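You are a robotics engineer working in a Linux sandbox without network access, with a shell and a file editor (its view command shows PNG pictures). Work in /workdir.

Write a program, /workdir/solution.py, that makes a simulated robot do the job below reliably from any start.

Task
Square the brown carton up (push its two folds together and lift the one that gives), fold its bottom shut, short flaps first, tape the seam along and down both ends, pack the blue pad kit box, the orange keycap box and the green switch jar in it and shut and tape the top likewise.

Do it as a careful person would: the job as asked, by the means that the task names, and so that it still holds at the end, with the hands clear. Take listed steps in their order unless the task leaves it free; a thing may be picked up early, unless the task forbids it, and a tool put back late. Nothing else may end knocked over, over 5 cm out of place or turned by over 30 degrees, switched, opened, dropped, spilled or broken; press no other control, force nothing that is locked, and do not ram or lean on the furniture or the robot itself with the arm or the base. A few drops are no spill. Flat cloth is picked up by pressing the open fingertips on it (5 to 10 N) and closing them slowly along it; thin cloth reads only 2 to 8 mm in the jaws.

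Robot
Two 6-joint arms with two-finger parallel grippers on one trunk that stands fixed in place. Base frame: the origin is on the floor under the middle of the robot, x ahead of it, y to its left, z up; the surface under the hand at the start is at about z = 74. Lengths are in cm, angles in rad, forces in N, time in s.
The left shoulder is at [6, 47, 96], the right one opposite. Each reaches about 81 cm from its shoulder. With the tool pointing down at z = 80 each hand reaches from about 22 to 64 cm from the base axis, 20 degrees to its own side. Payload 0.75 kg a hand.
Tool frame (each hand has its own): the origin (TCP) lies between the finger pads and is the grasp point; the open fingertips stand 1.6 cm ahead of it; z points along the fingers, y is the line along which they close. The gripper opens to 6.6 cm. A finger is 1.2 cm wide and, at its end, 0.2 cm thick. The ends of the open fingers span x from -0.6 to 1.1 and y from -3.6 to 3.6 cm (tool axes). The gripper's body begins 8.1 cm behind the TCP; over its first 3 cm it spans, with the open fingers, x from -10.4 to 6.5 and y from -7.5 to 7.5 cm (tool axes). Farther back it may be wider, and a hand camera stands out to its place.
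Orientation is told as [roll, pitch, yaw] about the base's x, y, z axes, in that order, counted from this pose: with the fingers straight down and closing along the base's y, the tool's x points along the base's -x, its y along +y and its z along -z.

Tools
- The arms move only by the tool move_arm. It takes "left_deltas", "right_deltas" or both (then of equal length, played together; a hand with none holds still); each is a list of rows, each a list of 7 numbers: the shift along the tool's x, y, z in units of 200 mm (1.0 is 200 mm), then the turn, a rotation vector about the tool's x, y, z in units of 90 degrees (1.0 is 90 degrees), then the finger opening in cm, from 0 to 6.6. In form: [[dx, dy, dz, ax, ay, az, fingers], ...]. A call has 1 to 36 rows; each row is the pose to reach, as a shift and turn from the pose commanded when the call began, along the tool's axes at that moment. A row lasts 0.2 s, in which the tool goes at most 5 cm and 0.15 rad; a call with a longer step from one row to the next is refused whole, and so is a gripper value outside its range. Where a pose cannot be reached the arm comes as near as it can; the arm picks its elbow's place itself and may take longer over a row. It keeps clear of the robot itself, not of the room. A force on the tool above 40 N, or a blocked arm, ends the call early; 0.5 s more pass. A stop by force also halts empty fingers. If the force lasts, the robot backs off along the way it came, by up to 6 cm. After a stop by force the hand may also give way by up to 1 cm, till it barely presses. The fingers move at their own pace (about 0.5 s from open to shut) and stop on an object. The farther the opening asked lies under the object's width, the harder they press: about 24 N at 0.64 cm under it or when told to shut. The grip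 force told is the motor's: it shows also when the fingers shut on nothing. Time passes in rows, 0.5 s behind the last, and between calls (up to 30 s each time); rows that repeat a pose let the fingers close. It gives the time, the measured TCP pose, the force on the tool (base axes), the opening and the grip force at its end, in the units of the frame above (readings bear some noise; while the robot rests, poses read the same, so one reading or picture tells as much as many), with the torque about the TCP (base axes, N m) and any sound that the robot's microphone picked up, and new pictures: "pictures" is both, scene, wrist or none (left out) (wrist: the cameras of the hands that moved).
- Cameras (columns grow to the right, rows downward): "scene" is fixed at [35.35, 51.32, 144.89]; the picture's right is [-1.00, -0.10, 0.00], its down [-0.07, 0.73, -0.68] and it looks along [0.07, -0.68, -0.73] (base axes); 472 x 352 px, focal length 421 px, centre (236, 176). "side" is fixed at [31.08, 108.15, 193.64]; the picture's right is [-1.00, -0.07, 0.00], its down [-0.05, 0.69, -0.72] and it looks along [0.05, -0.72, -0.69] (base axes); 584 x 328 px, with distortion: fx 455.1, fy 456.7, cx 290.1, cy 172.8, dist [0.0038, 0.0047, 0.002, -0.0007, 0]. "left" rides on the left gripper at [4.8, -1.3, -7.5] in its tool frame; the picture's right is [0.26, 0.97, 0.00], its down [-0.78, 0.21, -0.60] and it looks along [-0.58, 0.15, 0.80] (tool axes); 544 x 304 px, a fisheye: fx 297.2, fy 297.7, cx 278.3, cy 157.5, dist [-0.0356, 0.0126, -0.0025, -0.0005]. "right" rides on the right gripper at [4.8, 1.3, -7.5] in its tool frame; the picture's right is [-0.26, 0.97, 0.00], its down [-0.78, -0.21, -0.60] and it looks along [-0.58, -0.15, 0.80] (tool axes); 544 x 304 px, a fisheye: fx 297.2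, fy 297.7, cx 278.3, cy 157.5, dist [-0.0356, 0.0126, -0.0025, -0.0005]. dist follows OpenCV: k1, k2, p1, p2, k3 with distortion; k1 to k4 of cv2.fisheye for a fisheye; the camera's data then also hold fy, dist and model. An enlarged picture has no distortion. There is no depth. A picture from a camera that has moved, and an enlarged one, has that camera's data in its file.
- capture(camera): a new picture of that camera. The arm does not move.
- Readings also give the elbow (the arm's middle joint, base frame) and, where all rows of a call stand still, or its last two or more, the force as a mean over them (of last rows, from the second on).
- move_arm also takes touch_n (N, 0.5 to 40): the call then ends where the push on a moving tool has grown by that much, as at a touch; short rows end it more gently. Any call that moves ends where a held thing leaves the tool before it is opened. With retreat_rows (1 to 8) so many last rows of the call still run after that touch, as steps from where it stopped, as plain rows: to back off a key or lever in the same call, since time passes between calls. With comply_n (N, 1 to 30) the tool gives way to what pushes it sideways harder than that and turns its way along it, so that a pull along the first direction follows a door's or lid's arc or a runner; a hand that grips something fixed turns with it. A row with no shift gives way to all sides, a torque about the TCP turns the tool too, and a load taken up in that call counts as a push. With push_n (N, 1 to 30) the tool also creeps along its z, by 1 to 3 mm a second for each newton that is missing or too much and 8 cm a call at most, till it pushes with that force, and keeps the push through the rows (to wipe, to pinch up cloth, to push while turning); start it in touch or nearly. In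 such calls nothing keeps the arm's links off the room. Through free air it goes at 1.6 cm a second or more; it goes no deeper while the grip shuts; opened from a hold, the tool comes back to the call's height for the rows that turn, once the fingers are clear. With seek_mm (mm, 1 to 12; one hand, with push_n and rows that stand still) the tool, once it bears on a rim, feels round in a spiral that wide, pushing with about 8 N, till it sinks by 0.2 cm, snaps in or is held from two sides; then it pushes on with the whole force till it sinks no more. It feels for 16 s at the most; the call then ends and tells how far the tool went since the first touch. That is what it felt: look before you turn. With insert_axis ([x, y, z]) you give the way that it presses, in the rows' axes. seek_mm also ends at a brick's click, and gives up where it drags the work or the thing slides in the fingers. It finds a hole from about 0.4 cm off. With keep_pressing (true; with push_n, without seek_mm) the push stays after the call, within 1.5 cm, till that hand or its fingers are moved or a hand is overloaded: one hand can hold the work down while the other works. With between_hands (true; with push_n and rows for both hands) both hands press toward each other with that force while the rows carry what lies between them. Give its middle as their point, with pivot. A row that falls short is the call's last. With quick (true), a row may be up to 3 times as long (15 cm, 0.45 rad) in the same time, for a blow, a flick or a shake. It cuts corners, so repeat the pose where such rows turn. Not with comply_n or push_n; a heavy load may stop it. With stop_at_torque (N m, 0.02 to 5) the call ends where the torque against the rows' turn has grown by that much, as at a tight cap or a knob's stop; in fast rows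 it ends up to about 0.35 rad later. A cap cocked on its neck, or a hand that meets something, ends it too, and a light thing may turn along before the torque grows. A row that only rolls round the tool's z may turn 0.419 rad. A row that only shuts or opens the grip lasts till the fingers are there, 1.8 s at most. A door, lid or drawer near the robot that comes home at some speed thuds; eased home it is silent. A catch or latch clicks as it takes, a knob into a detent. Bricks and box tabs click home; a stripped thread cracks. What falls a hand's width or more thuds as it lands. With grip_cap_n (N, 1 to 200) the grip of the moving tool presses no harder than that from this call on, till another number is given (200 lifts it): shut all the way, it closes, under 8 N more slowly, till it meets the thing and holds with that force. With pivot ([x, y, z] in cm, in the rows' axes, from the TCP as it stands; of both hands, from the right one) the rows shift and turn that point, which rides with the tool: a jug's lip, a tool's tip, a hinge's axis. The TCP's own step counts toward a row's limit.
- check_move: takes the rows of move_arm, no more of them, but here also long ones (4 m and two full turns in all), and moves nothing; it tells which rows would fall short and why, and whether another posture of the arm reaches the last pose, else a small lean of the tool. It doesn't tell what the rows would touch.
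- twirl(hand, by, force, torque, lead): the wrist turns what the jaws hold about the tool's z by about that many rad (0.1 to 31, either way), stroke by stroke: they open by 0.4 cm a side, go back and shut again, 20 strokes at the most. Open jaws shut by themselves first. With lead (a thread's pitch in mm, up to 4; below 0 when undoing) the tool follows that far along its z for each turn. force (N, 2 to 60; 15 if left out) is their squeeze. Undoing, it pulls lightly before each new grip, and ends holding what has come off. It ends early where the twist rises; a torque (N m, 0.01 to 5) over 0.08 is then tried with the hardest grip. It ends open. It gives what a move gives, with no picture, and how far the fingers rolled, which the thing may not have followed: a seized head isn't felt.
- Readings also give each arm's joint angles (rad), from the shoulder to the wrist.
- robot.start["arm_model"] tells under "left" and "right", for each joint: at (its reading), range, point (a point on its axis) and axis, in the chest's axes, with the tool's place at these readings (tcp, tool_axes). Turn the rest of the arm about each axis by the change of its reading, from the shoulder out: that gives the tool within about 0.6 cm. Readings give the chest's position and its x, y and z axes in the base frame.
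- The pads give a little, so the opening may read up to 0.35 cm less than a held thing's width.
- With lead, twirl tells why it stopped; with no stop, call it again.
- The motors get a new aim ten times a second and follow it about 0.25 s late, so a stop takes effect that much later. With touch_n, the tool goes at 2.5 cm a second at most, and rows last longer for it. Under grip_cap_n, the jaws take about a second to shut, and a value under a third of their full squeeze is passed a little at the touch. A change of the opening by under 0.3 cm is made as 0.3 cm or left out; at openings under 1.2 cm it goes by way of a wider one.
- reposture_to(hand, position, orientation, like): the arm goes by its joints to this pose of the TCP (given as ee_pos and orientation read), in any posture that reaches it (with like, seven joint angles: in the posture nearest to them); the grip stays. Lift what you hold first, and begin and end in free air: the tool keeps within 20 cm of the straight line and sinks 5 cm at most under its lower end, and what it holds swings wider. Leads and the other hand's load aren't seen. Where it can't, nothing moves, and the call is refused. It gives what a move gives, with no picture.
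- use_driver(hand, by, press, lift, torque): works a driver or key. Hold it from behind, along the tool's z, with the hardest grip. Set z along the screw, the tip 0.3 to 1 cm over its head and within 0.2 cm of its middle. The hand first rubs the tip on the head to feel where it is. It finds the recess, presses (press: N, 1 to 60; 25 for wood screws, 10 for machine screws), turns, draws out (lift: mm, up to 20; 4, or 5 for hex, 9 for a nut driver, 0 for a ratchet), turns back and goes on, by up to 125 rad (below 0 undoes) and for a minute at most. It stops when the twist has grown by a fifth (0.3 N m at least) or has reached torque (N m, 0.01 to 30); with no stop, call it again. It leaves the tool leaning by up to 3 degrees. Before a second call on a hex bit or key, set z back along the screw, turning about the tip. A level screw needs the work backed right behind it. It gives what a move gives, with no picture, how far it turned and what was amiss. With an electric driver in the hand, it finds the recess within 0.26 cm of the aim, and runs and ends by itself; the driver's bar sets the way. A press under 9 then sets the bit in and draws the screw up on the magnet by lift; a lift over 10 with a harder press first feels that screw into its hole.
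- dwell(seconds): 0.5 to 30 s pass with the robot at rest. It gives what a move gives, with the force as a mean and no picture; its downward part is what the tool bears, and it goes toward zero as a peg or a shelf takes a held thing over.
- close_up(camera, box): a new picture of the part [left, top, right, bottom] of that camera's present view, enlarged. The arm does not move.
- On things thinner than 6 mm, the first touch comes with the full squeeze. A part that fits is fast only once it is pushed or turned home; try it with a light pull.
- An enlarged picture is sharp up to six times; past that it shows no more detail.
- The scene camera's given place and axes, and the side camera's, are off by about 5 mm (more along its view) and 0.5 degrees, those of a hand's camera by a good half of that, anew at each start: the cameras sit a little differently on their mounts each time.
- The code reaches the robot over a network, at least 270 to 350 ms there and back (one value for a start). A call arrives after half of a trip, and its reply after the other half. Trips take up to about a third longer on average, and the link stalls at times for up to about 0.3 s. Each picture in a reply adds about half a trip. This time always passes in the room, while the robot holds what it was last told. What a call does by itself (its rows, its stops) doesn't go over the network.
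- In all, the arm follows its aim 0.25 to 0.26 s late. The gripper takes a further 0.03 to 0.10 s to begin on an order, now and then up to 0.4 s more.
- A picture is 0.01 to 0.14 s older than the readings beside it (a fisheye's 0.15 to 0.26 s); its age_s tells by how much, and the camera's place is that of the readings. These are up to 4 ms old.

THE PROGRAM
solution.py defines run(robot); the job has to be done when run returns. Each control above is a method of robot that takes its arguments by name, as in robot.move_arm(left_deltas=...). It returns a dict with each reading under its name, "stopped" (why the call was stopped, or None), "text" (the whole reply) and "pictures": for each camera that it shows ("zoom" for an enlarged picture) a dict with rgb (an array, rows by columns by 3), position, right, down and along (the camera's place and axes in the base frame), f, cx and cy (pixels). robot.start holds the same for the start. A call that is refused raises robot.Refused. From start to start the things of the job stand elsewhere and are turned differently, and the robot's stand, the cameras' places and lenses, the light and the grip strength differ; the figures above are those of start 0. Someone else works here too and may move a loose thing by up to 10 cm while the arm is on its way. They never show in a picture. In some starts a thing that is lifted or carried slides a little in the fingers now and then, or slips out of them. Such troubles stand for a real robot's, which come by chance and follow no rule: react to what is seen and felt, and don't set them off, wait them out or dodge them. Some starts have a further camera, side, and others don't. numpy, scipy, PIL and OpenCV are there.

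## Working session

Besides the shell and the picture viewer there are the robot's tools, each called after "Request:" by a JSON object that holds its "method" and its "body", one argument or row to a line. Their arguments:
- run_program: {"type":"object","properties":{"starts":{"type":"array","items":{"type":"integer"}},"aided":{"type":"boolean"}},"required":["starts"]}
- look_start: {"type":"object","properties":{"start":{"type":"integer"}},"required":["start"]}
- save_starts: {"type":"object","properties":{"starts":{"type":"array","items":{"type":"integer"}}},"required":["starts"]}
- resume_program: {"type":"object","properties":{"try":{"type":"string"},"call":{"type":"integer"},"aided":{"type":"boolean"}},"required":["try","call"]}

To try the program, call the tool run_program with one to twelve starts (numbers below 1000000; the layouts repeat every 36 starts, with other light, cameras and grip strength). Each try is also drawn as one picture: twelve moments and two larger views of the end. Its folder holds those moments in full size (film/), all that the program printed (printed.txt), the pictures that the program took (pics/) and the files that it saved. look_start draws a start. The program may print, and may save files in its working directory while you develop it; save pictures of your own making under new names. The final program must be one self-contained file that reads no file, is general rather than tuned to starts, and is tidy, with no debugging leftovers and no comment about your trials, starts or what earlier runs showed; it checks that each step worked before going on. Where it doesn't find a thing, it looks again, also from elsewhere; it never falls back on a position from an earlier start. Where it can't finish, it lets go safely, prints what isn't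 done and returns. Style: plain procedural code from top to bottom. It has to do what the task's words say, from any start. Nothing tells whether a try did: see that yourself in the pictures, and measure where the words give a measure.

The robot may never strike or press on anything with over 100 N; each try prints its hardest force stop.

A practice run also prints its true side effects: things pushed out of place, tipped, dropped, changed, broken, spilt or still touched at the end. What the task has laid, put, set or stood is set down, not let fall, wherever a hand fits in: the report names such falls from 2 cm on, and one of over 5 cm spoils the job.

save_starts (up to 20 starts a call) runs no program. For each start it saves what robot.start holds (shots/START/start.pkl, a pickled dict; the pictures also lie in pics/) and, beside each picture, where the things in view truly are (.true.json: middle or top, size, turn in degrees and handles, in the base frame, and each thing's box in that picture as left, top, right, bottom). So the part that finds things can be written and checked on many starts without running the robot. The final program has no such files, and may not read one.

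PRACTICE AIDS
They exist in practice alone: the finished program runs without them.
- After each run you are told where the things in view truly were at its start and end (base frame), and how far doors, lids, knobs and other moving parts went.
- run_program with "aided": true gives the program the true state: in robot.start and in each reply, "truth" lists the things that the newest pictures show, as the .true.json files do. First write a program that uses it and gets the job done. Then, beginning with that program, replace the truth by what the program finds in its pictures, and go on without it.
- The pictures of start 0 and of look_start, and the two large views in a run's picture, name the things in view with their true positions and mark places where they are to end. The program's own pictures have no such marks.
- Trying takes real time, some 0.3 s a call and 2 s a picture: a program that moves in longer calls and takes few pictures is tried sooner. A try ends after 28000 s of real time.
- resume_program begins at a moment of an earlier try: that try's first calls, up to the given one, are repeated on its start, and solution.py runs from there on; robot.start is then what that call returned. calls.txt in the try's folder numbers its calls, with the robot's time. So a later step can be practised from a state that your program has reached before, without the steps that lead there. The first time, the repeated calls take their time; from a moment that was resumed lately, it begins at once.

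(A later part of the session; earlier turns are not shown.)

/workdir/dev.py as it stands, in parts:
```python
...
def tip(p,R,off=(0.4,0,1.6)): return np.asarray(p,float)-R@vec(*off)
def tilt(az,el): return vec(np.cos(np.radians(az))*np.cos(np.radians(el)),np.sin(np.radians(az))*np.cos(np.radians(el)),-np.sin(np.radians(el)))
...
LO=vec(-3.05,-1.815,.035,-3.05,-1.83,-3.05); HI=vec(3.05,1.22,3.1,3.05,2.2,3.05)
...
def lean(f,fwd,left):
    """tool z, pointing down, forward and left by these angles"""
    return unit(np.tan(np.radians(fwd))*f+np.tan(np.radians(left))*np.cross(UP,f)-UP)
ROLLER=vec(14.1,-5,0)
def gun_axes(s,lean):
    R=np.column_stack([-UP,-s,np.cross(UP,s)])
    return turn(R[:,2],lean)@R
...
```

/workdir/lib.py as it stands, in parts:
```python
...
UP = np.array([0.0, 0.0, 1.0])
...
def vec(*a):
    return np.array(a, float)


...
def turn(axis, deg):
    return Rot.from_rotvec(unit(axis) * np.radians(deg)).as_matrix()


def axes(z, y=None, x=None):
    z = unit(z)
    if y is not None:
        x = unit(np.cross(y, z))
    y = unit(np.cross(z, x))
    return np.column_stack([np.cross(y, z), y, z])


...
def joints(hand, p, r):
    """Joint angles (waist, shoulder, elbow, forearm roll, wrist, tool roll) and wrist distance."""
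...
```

View /workdir/v/m.png

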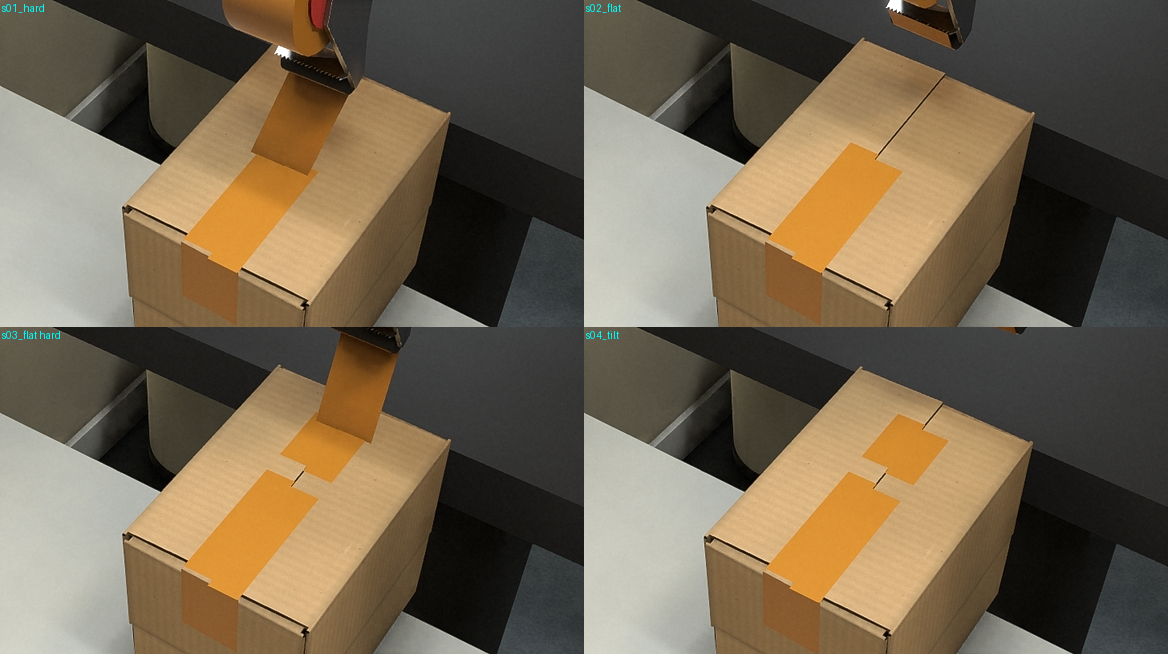

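```bash
cd /workdir
cat > search2.py <<'EOF'
from dev import *
import itertools
pg=vec(-5.3,-1.75,0)
def path_margin(h,ps):
    Q=[joints(h,p,R) for p,R in ps]; q=np.array([x[0] for x in Q]); d=np.array([x[1] for x in Q])
    q[:,5]=np.unwrap(q[:,5]); q[:,3]=np.unwrap(q[:,3])
    return min((59.5-d.max())/10,(q-LO).min(),(HI-q).min(),q[:,4].min()-0.15),d.max(),q[:,4].min(),q[:,5].min(),q[:,5].max()
def stroke(cx,cy,az,top,el,flip,l0=8,l1=45):
    Rg=axes(tilt(0,el),y=(0,-1 if flip else 1,0))
    f=turn(UP,az)@vec(1,0,0); c=vec(cx,cy,top)
    out=[]
    for a,h,le in ((15,-4.5,l0),(12.6,1,l0),(6,1,10),(0,1,10),(-5,1,20),(-10,1,l1-10),(-12.6,0,l1),(-12.6,-5,l1),(-15,-5,l1)):
        R=gun_axes(-f,le); out.append((c+a*f+h*UP+R@(pg-ROLLER), R@Rg))
    return out
def hold(cx,cy,az,top):
    f=turn(UP,az)@vec(1,0,0); l=np.cross(UP,f); c=vec(cx,cy,top)
    RL=axes(lean(f,20,0),x=-f); R2=axes(lean(f,0,-30),x=-f)
    return [(tip(c-6*f,RL),RL),(tip(c-6*f+7*UP,RL),RL),(tip(c+3*f+6*l,R2),R2)]
if __name__=='__main__':
 for el,flip in ((52,0),(52,1),(28,1)):
  for az in (30,20,10,0,-10,-20,-30,-45):
    best=[]
    for cx,cy in itertools.product(range(33,43,2),range(-18,4,2)):
        m=[path_margin('right',stroke(cx,cy,az,top,el,flip)) for top in (92.15,84.9)]+[path_margin('left',hold(cx,cy,az,92.15))]
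        best.append((min(x[0] for x in m),cx,cy,m))
    best.sort(key=lambda x:-x[0])
    print(el,flip,az,[(round(b[0],2),)+b[1:3] for b in best[:3]],*[np.array(x[1:]) for x in best[0][3]])
EOF
python3 search2.py | sed 's/np.float64//g'
```

```text
52 0 30 [((-0.46), 33, -4), ((-0.54), 33, -2), ((-0.57), 35, -4)] [63.82  0.36  0.67  1.91] [61.42  0.43 -0.2   1.83] [64.11  0.62  1.52  1.72]
52 0 20 [((-0.45), 37, -4), ((-0.48), 35, -6), ((-0.54), 37, -6)] [63.96  0.05  0.55  1.97] [61.52  0.18 -0.8   1.89] [63.11  0.72  1.07  1.5 ]
52 0 10 [((-0.8), 41, -10), ((-0.92), 39, -8), ((-0.95), 39, -10)] [61.56  0.01  1.55  3.64] [58.9   0.1  -1.16  1.72] [67.53  0.99  0.9   1.31]
52 0 0 [((-1.39), 33, 2), ((-1.41), 35, 2), ((-1.42), 33, 0)] [58.49  0.49  2.03  4.02] [55.26  0.34  1.83  4.44] [52.7   0.84  0.46  1.38]
52 0 -10 [((-1.21), 33, 2), ((-1.22), 35, 2), ((-1.23), 37, 2)] [55.62  0.58  2.11  3.96] [52.21  0.35  1.9   4.26] [50.84  0.98  0.28  1.21]
52 0 -20 [((-1.06), 41, 2), ((-1.07), 39, 2), ((-1.07), 37, 2)] [58.18  0.64  2.27  3.84] [54.93  0.42  2.09  4.11] [55.45  1.03  0.15  0.82]
52 0 -30 [((-0.91), 41, 2), ((-0.92), 39, 2), ((-0.92), 37, 2)] [55.78  0.69  2.46  3.74] [53.71  0.48  2.28  3.96] [58.33  0.96  0.06  0.58]
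52 0 -45 [((-0.2), 33, -2), ((-0.39), 33, 0), ((-0.55), 35, 2)] [61.46  0.44 -3.14 -2.46] [60.    0.21 -2.98 -2.24] [59.05  0.91 -0.01  0.44]
52 1 30 [((-0.46), 33, -4), ((-0.54), 33, -2), ((-0.57), 35, -4)] [63.82  0.36 -2.47 -1.23] [61.42  0.43 -3.34 -1.31] [64.11  0.62  1.52  1.72]
52 1 20 [((-0.6), 39, -6), ((-0.66), 41, -6), ((-0.69), 39, -4)] [64.49  0.19 -2.53 -1.2 ] [62.11  0.29 -3.65 -1.28] [65.48  0.77  1.08  1.48]
52 1 10 [((-0.04), 33, -2), ((-0.05), 33, -4), ((-0.08), 33, 0)] [59.24  0.36 -1.26  0.92] [56.2   0.11 -1.52  1.59] [58.18  0.74  0.8   1.52]
52 1 0 [((0.19), 33, -2), ((0.19), 33, 0), ((0.16), 33, -4)] [56.31  0.49 -1.23  0.92] [52.95  0.34 -1.43  1.36] [56.15  0.86  0.56  1.37]
52 1 -10 [((0.2), 33, 2), ((0.19), 35, 2), ((0.18), 33, 0)] [55.62  0.58 -1.03  0.82] [52.21  0.35 -1.24  1.12] [50.84  0.98  0.28  1.21]
52 1 -20 [((0.29), 37, 2), ((0.29), 35, 2), ((0.27), 33, 2)] [55.48  0.65 -0.88  0.73] [52.06  0.44 -1.09  0.98] [52.33  1.02  0.14  0.91]
52 1 -30 [((0.27), 39, 2), ((0.26), 37, 2), ((0.26), 37, 0)] [55.86  0.64 -0.66  0.62] [53.87  0.45 -0.85  0.82] [56.75  0.95  0.04  0.63]
52 1 -45 [((-0.09), 33, -4), ((-0.17), 35, -2), ((-0.2), 33, -2)] [59.56  0.43 -0.1   0.7 ] [58.05  0.19 -0.01  0.92] [60.41  0.95  0.09  0.45]
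28 1 30 [((-0.64), 33, -6), ((-0.73), 33, -4), ((-0.74), 35, -6)] [65.66  0.55 -1.31 -0.16] [62.18  0.34 -1.41  0.34] [65.91  0.64  1.56  1.73]
28 1 20 [((-0.44), 33, -6), ((-0.55), 33, -4), ((-0.56), 35, -6)] [63.86  0.76 -1.12  0.29] [60.28  0.61 -1.23  0.68] [63.84  0.68  1.2   1.57]
28 1 10 [((-0.24), 33, -6), ((-0.36), 33, -4), ((-0.37), 35, -6)] [61.94  0.93 -0.98  0.48] [58.24  0.74 -1.13  0.78] [61.73  0.77  0.9   1.47]
28 1 0 [((-0.05), 33, -6), ((-0.15), 33, -4), ((-0.17), 35, -6)] [59.95  1.08 -0.92  0.56] [56.12  0.84 -1.01  0.79] [59.67  0.89  0.66  1.34]
28 1 -10 [((0.16), 33, -6), ((0.05), 33, -4), ((0.03), 35, -6)] [57.94  1.14 -0.79  0.58] [53.97  0.91 -0.86  0.77] [57.72  1.03  0.47  1.19]
28 1 -20 [((0.35), 33, -6), ((0.25), 33, -4), ((0.23), 35, -6)] [55.98  1.17 -0.63  0.56] [51.85  0.94 -0.67  0.73] [55.96  1.19  0.33  1.01]
28 1 -30 [((0.2), 33, -6), ((0.07), 35, -6), ((0.06), 33, -8)] [57.51  1.1  -0.43  0.52] [54.96  0.87 -0.45  0.68] [57.47  1.09  0.22  0.81]
28 1 -45 [((-0.39), 33, -8), ((-0.5), 35, -8), ((-0.52), 33, -10)] [63.42  1.04 -0.14  0.43] [61.56  0.81 -0.11  0.58] [63.23  1.03  0.16  0.48]
```

```bash
cd /workdir
cat > search3.py <<'EOF'
from search2 import *
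def H(c,inw,half,al,r,g,le,x):
    z=np.sin(np.radians(le))*inw-np.cos(np.radians(le))*UP
    a=np.radians(al)
    q=c-0.4*UP+(r*np.sin(a)-half-0.35*np.cos(a))*inw+(r*np.cos(a)+0.35*np.sin(a))*UP
    R=axes(z,x=x)
    return (q-R@vec(0.4,0,1.6)+R@vec(0,g/2,0)*np.sign(R[:,1]@inw),R)
def allp(cx,cy,az,top):
    f=turn(UP,az)@vec(1,0,0); l=np.cross(UP,f); c=vec(cx,cy,top); o={}
    o['g28']=path_margin('right',stroke(cx,cy,az,top,28,1)); o['g45']=path_margin('right',stroke(cx,cy,az,top,45,1))
    o['hold']=path_margin('left',hold(cx,cy,az,top))
    o['sR']=path_margin('right',[H(c,-f,11,*x,-l) for x in ((-8,9,3,5),(-12,6.5,3,5),(55,6,3,14),(90,4.5,0,14),(145,4.3,0,8))])
    o['sL']=path_margin('left',[H(c,f,11,*x,l) for x in ((-8,9,3,15),(-12,6.5,3,15),(55,6,3,24),(90,4.5,0,24),(145,4.3,0,10))])
    o['lL']=path_margin('left',[H(c,-l,7.5,*x,-f) for x in ((-8,9,3,10),(-12 if top>90 else -35,6.5,3,10),(25,6.3,3,28),(60,5.5,2,38),(92,4.7,0,38))])
    o['lR']=path_margin('right',[H(c,l,7.5,*x,-f) for x in ((-8,9,3,10),(-12 if top>90 else -35,6.5,3,10),(25,6.3,3,28),(60,5.5,2,38),(92,4.7,0,38))])
    return o
for az in (-15,-20,-25,-30,-35,-40):
    best=[]
    for cx,cy in itertools.product(range(33,39,1),range(-10,2,1)):
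        o=[allp(cx,cy,az,top) for top in (92.15,84.9)]
        best.append((min(v[0] for x in o for v in x.values()),cx,cy,o))
    best.sort(key=lambda x:-x[0])
    print(az,[(round(b[0],2),)+b[1:3] for b in best[:4]],' '.join(f"{k}:{v[1]:.1f}/{min(v[2],best[0][3][1][k][2]):.2f}" for k,v in best[0][3][0].items()))
EOF
python3 search3.py | sed 's/np.float64//g'; python3 - <<'EOF'
import json,glob,numpy as np
out=[]
for s in range(36):
    for f in glob.glob(f'/workdir/shots/{s}/pics/*.true.json'):
        d=json.load(open(f)); d=d if isinstance(d,list) else d.get('things',d)
        g=[t for t in d if t['name']=='red tape gun']
        if g: out.append((s,*g[0]['centre'][:2],g[0]['yaw'])); break
print(out)
EOF
```

```text
-15 [((-0.02), 33, -8), ((-0.08), 33, -7), ((-0.08), 33, -9), ((-0.08), 34, -8)] g28:56.0/0.94 g45:51.2/0.50 hold:58.6/0.97 sR:59.7/1.26 sL:58.2/1.07 lL:59.6/0.82 lR:45.4/0.34
-20 [((-0.01), 33, -7), ((-0.05), 33, -6), ((-0.06), 34, -7), ((-0.08), 33, -8)] g28:55.5/0.93 g45:50.4/0.55 hold:56.8/1.03 sR:59.4/1.25 sL:56.2/0.97 lL:59.6/0.90 lR:45.7/0.25
-25 [((-0.01), 33, -6), ((-0.02), 33, -5), ((-0.07), 34, -6), ((-0.08), 33, -4)] g28:55.0/0.90 g45:49.7/0.55 hold:56.0/0.95 sR:59.1/1.23 sL:54.3/0.88 lL:59.6/0.98 lR:46.1/0.17
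-30 [((-0.04), 33, -4), ((-0.04), 33, -5), ((-0.05), 34, -4), ((-0.07), 33, -3)] g28:59.3/0.89 g45:53.5/0.48 hold:56.1/0.86 sR:59.4/1.23 sL:51.6/0.78 lL:59.0/1.05 lR:47.3/0.11
-35 [((-0.16), 33, -5), ((-0.17), 34, -5), ((-0.18), 33, -6), ((-0.21), 36, -4)] g28:61.1/0.85 g45:55.4/0.43 hold:58.2/0.84 sR:57.8/1.17 sL:51.6/0.75 lL:60.6/1.15 lR:46.6/0.10
-40 [((-0.32), 34, -6), ((-0.32), 33, -6), ((-0.34), 33, -7), ((-0.38), 35, -6)] g28:62.6/0.84 g45:57.0/0.40 hold:61.0/0.83 sR:56.9/1.14 sL:52.0/0.72 lL:62.7/1.29 lR:46.4/0.12
[(3, 39.8, -55.5, -18.0), (5, 47.8, -56.2, -25.0), (7, 39.3, -57.0, -10.0), (14, 50.4, -40.4, 0.0), (17, 44.3, -47.0, -10.0), (25, 55.6, -52.6, 12.0), (34, 43.6, -51.1, -24.0)]
```

```bash
cd /workdir && ls && cat lib.py && cat dev.py && cat dry.py
```

```text
__pycache__
dev.py
dry.py
last.sh
lib.py
mont.py
pics
rect.py
runs
search.py
search2.py
search3.py
shots
solution.py
start0
v
import numpy as np
from scipy.spatial.transform import Rotation as Rot

TABLE = 74.0
OPEN = 6.6
TIP = 1.6
HANDS = ('left', 'right')
UP = np.array([0.0, 0.0, 1.0])
DOWN_AXES = np.diag([-1.0, 1.0, -1.0])
LAG = np.array([0.0045, 0.007, 0.008, 0.0, 0.002, 0.0])
S = {}


def vec(*a):
    return np.array(a, float)


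def unit(v):
    v = np.asarray(v, float)
    return v / np.linalg.norm(v)


def turn(axis, deg):
    return Rot.from_rotvec(unit(axis) * np.radians(deg)).as_matrix()


def axes(z, y=None, x=None):
    z = unit(z)
    if y is not None:
        x = unit(np.cross(y, z))
    y = unit(np.cross(z, x))
    return np.column_stack([np.cross(y, z), y, z])


def pose(hand):
    r = S['reply']
    return vec(*r[hand + '_ee_pos']), Rot.from_euler('xyz', r[hand + '_orientation']).as_matrix() @ DOWN_AXES


def begin(robot):
    S['robot'] = robot
    S['reply'] = robot.start
    for key in ('cmd', 'aim', 'grip', 'sense', 'bias'):
        S[key] = {}
    for h in HANDS:
        p = vec(*robot.start[h + '_ee_pos'])
        S['reply'] = robot.reposture_to(hand=h, position=list(map(float, p)), orientation=[0.0, 0.0, 0.0], like=robot.start[h + '_joint angles'])
        S['cmd'][h] = S['aim'][h] = (p, DOWN_AXES)
        S['grip'][h] = min(OPEN, max(0, robot.start[h + '_opening']))
        S['sense'][h] = np.zeros(6)
        S['bias'][h] = vec(0, 0.003, -0.003, 0, 0, 0)


def blend(a, b, t):
    rv = Rot.from_matrix(a[1].T @ b[1]).as_rotvec()
    return a[0] + t * (b[0] - a[0]), a[1] @ Rot.from_rotvec(t * rv).as_matrix()


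def gap(a, b):
    return np.linalg.norm(a[0] - b[0]), Rot.from_matrix(a[1].T @ b[1]).magnitude()


def move(left=None, right=None, step=3.0, spin=0.11, **opts):
    """Paths are lists of (position, axes, opening); None keeps the value."""
    paths = {h: (p if isinstance(p, list) else [p]) for h, p in (('left', left), ('right', right)) if p is not None}
    rows = {h: [] for h in paths}
    last = {h: (*S['aim'][h], S['grip'][h]) for h in paths}
    for i in range(max(len(p) for p in paths.values())):
        goal = {}
        for h, p in paths.items():
            w = tuple(p[min(i, len(p) - 1)]) + (None, None)
            goal[h] = tuple(last[h][k] if w[k] is None else w[k] for k in range(3))
        n = 1
        for h in paths:
            d, a = gap(last[h], goal[h])
            n = max(n, int(np.ceil(d / step - 1e-6)), int(np.ceil(a / spin - 1e-6)))
        for h in paths:
            rows[h] += [(*blend(last[h], goal[h], k / n), goal[h][2]) for k in range(1, n + 1)]
        last = goal
    total = len(next(iter(rows.values())))
    for i in range(0, total, 36):
        args = {}
        for h in paths:
            p0, r0 = S['cmd'][h]
            args[h + '_deltas'] = []
            for p, r, g in rows[h][i:i + 36]:
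                p, r = lead(h, p, r)
                S['grip'][h] = g
                args[h + '_deltas'].append([*map(float, r0.T @ (p - p0) / 20), *map(float, Rot.from_matrix(r0.T @ r).as_rotvec() / (np.pi / 2)), float(g)])
        reply = S['reply'] = S['robot'].move_arm(**args, **opts)
        if reply['stopped'] or 'out of reach' in reply['text']:
            for h in paths:
                S['cmd'][h] = S['aim'][h] = pose(h)
                S['sense'][h] = np.zeros(6)
            return reply['stopped'] or 'out of reach'
    return None


def lead(hand, p, r):
    """The command that brings the soft arm to this pose: each joint is led by its friction's lag."""
    q = joints(hand, p, r)[0]
    S['sense'][hand] = np.clip(S['sense'][hand] + (q - joints(hand, *S['aim'][hand])[0]) / 0.003, -1, 1)
    S['aim'][hand] = (p, r)
    a, b = forward(hand, q), forward(hand, q + LAG * S['sense'][hand] + S['bias'][hand])
    S['cmd'][hand] = (p + b[0] - a[0], b[1] @ a[1].T @ r)
    return S['cmd'][hand]


def settle(hands=HANDS, tol=0.15, tries=3):
    """In free air: trims each arm's sag until it rests where it is aimed."""
    for _ in range(tries):
        off = [h for h in hands if gap(pose(h), S['aim'][h])[0] > tol]
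        if not off:
            return
        for h in off:
            miss = np.clip(joints(h, *S['aim'][h])[0] - joints(h, *pose(h))[0], -0.015, 0.015)
            miss[[3, 5]] = 0
            back = miss * S['sense'][h] < 0
            S['bias'][h] = np.clip(S['bias'][h] + np.where(back, 0.5, 0.9) * miss, -0.04, 0.04)
            S['sense'][h] = np.where(back & (abs(miss) > 0.002), np.sign(miss), S['sense'][h])
        move(**{h: (None, None) for h in off})


def forward(hand, q):
    side = 1 if hand == 'left' else -1
    base = Rot.from_euler('Z', -side * q[0])
    fore = base * Rot.from_euler('Y', q[1] + q[2] - np.pi / 2)
    m = (fore * Rot.from_euler('XYX', [-side * q[3], q[4], -side * q[5]])).as_matrix()
    upper = (base * Rot.from_euler('Y', q[1] + 0.196)).apply(vec(0, 0, 30.58))
    return vec(6, 47 * side, 96) + upper + fore.apply(vec(30, 0, 0)) + 20 * m[:, 0], np.column_stack([-m[:, 2], m[:, 1], m[:, 0]])


def joints(hand, p, r):
    """Joint angles (waist, shoulder, elbow, forearm roll, wrist, tool roll) and wrist distance."""
    side = 1 if hand == 'left' else -1
    w = p - 20.0 * r[:, 2] - vec(6, 47 * side, 96)
    az = np.arctan2(w[1], w[0])
    d = np.linalg.norm(w)
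    a, b = 30.58, 30.0
    dc = min(d, a + b - 1e-3)
    lean = np.pi / 2 - np.arcsin(w[2] / d) - np.arccos((a * a + dc * dc - b * b) / (2 * a * dc))
    bend = np.pi - np.arccos((a * a + b * b - dc * dc) / (2 * a * b))
    fore = Rot.from_euler('ZY', [az, lean + bend - np.pi / 2]).as_matrix()
    m = fore.T @ np.column_stack([r[:, 2], r[:, 1], -r[:, 0]])
    q = Rot.from_matrix(m).as_euler('XYX')
    return vec(-side * az, lean - 0.196, bend + 0.196, -side * q[0], q[1], -side * q[2]), d


def swing(hand, p, r, g=None):
    """A path through free air on which the joints turn evenly."""
    a, b = joints(hand, *S['aim'][hand])[0], joints(hand, p, r)[0]
    return [(*forward(hand, a + t * (b - a)), g) for t in np.linspace(0, 1, 7)[1:]]
import numpy as np, pickle, os
from PIL import Image
from lib import *
np.set_printoptions(precision=2, suppress=True, linewidth=200)
N=[0]
LOG=[None]
def log(*a):
    if LOG[0] is None: LOG[0]=open('log.txt','w')
    print(*a,file=LOG[0],flush=True)
def proj(c,p):
    d=np.asarray(p,float)-c['position']
    z=d@c['along']
    return np.array([c['cx']+c['f']*(d@c['right'])/z,c['cy']+c['f']*(d@c['down'])/z]),z
CAM={}
def save(pic,name):
    N[0]+=1
    Image.fromarray(pic['rgb']).save(f's{N[0]:02d}_{name}.png')
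def zoom(name,p,half=25,cam='scene'):
    if DRY: return {}
    rb=S['robot']
    if cam not in CAM:
        CAM[cam]=(rb.start.get('pictures') or {}).get(cam) or rb.capture(camera=cam)['pictures'][cam]
    c=CAM[cam]; u,z=proj(c,p); H,W=c['rgb'].shape[:2]
    h=min(half*c['f']/z,H/2); w=h*W/H
    u[0]=np.clip(u[0],w,W-w); u[1]=np.clip(u[1],h,H-h)
    r=rb.close_up(camera=cam,box=[int(u[0]-w),int(u[1]-h),int(u[0]+w),int(u[1]+h)])
    save(r['pictures']['zoom'],name)
    S['truth']=r.get('truth')
    return r
def shot(name,cam='scene'):
    if DRY: return {}
    r=S['robot'].capture(camera=cam)
    save(r['pictures'][cam],name)
    S['truth']=r.get('truth')
    return r
def truth(r=None):
    t=(r or S['reply']).get('truth') or []
    return {x['name']:x for x in t}
def tr(name='',r=None):
    T=truth(r); s=str(name)+': '
    if 'brown carton' in T:
        t=T['brown carton']; s+=f"C{t['centre']} y{t['yaw']} t{t['tilt']} "
    for n,t in sorted(T.items()):
        if 'now' in t:
            w=n.split()[2:]
            s+=f"{w[0][:2]}{w[1][0].upper()}={t['now']:.0f} "
    if 'red tape gun' in T:
        t=T['red tape gun']; s+=f"gun{t['centre']} y{t['yaw']} t{t['tilt']} h{t.get('handles')}"
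    log(s)
def st(name='',hands=HANDS):
    r=S['reply']
    for h in hands:
        p,R=pose(h); c=S['aim'][h]
        log(f"  {name} t={r['clock']} {h[0]} p={p} err={p-c[0]} F={r[h+'_ft_force']} o={r[h+'_opening']} g={r[h+'_grasp_force']}")
def tip(p,R,off=(0.4,0,1.6)): return np.asarray(p,float)-R@vec(*off)
def tilt(az,el): return vec(np.cos(np.radians(az))*np.cos(np.radians(el)),np.sin(np.radians(az))*np.cos(np.radians(el)),-np.sin(np.radians(el)))
import copy, glob
class Spy:
    def __init__(s,rb): s.rb=rb; s.start=rb.start; s.Refused=rb.Refused; s.n=0
    def __getattr__(s,name):
        f=getattr(s.rb,name)
        def g(**k):
            s.n+=1
            r=f(**k)
            if name in('move_arm','reposture_to') and 'cmd' in S: S['reply']=r
            if 'cmd' in S: dump()
            for l in (r.get('text') or '').split('\n'):
                if 'out of reach' in l or 'sound' in l.lower() or 'heard' in l or 'left the' in l: log('  TEXT',s.n,l[:200])
            if r.get('stopped'): log('  STOPPED',s.n,r['stopped'][:110])
            return r
        return g
def dump():
    if DRY: return
    os.makedirs('state',exist_ok=True)
    pickle.dump({k:v for k,v in S.items() if k not in('robot',)and k!='truth'}|{'reply':{a:b for a,b in S['reply'].items() if a!='pictures'}},open(f"state/{S['robot'].n}.pkl",'wb'))
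def mark(name):
    dump(); log(f"== {name} after call {S['robot'].n}")
def start(robot,run=None,call=0):
    rb=Spy(robot)
    if run is None: begin(rb)
    else:
        S.update(pickle.load(open(glob.glob(f'/workdir/runs/{run}*/state/{call}.pkl')[0],'rb'))); S['robot']=rb; rb.n=call
    return rb
DRY=[]
def allT(cams=('side','scene')):
    T={}
    for c in cams:
        try: T.update(truth(S['robot'].capture(camera=c)))
        except Exception as e: pass
    return T
def boxT(T):
    """centre, u (left->right wall), n (front->back), w (towards top flaps)"""
    g=lambda n:T.get('brown carton '+n)
    us=[s*vec(*g(n)['axis']) for n,s in (('front bottom flap',-1),('front top flap',1),('back bottom flap',1),('back top flap',-1)) if g(n)]
    ws=[-vec(*g(n)['axis']) for n in ('left wall','back wall','right wall') if g(n)]
    u=unit(np.sum(us,0)); w=unit(ws[0]); n=np.cross(u,w)
    if 'brown carton' in T: c=vec(*T['brown carton']['centre'])+7.68*n
    else: c=vec(*g('back wall')['centre'])-7.68*n
    return c,u,n,w
def trb(name='',T=None,dry=None):
    if DRY:
        if dry is not None: DRY[0]=(vec(*dry[0]),unit(dry[1]),np.cross(unit(dry[1]),unit(dry[2])),unit(dry[2]))
        log('--',name); return DRY[0]
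    T=T or allT(); c,u,n,w=boxT(T); s=f"{name}: c={c} u={u} w={w} "
    for k,t in sorted(T.items()):
        if 'now' in t and ('flap' in k or 'left wall' in k):
            x=k.split()[2:]; s+=f"{x[0][:2]}{x[1][0].upper()}={t['now']:.0f} "
    log(s); return c,u,n,w

import lib
LO=vec(-3.05,-1.815,.035,-3.05,-1.83,-3.05); HI=vec(3.05,1.22,3.1,3.05,2.2,3.05)
_lead=lib.lead
WARN=set()
def lead2(h,p,r):
    q,d=joints(h,p,r)
    bad=[i for i in range(6) if q[i]<LO[i]+.05 or q[i]>HI[i]-.05]+(['far'] if d>59.0 else [])+(['sing'] if q[4]<0.12 else [])
    key=(h,tuple(bad),S['robot'].n)
    if bad and key not in WARN: WARN.add(key); log('  LIMIT',h,bad,p,q,round(d,1))
    return _lead(h,p,r)
lib.lead=lead2
def lean(f,fwd,left):
    """tool z, pointing down, forward and left by these angles"""
    return unit(np.tan(np.radians(fwd))*f+np.tan(np.radians(left))*np.cross(UP,f)-UP)
ROLLER=vec(14.1,-5,0)
def gun_axes(s,lean):
    R=np.column_stack([-UP,-s,np.cross(UP,s)])
    return turn(R[:,2],lean)@R
def gunT(T=None):
    """true roller centre and gun axes"""
    t=(T or allT())['red tape gun']; c=vec(*t['centre']); h=vec(*t['handles'][0])
    return t,c,h
import sys,os; sys.path.insert(0,'/workdir'); os.chdir('/tmp')
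import dev; from dev import *
dev.DRY.append(None); dev.LOG[0]=sys.stdout
class Fake:
    Refused=Exception; start={}
    def __getattr__(s,name):
        def f(**k):
            r=dict(S['reply']); r['stopped']=None; r['text']=''; r['truth']=[]
            for h in HANDS:
                p,R=S['aim'][h]; r[h+'_ee_pos']=list(p); r[h+'_orientation']=list(Rot.from_matrix(R@DOWN_AXES.T).as_euler('xyz'))
            return r
        return f
dev.st=lambda *a,**k:None
import solution; solution.st=dev.st
solution.run(Fake())
```

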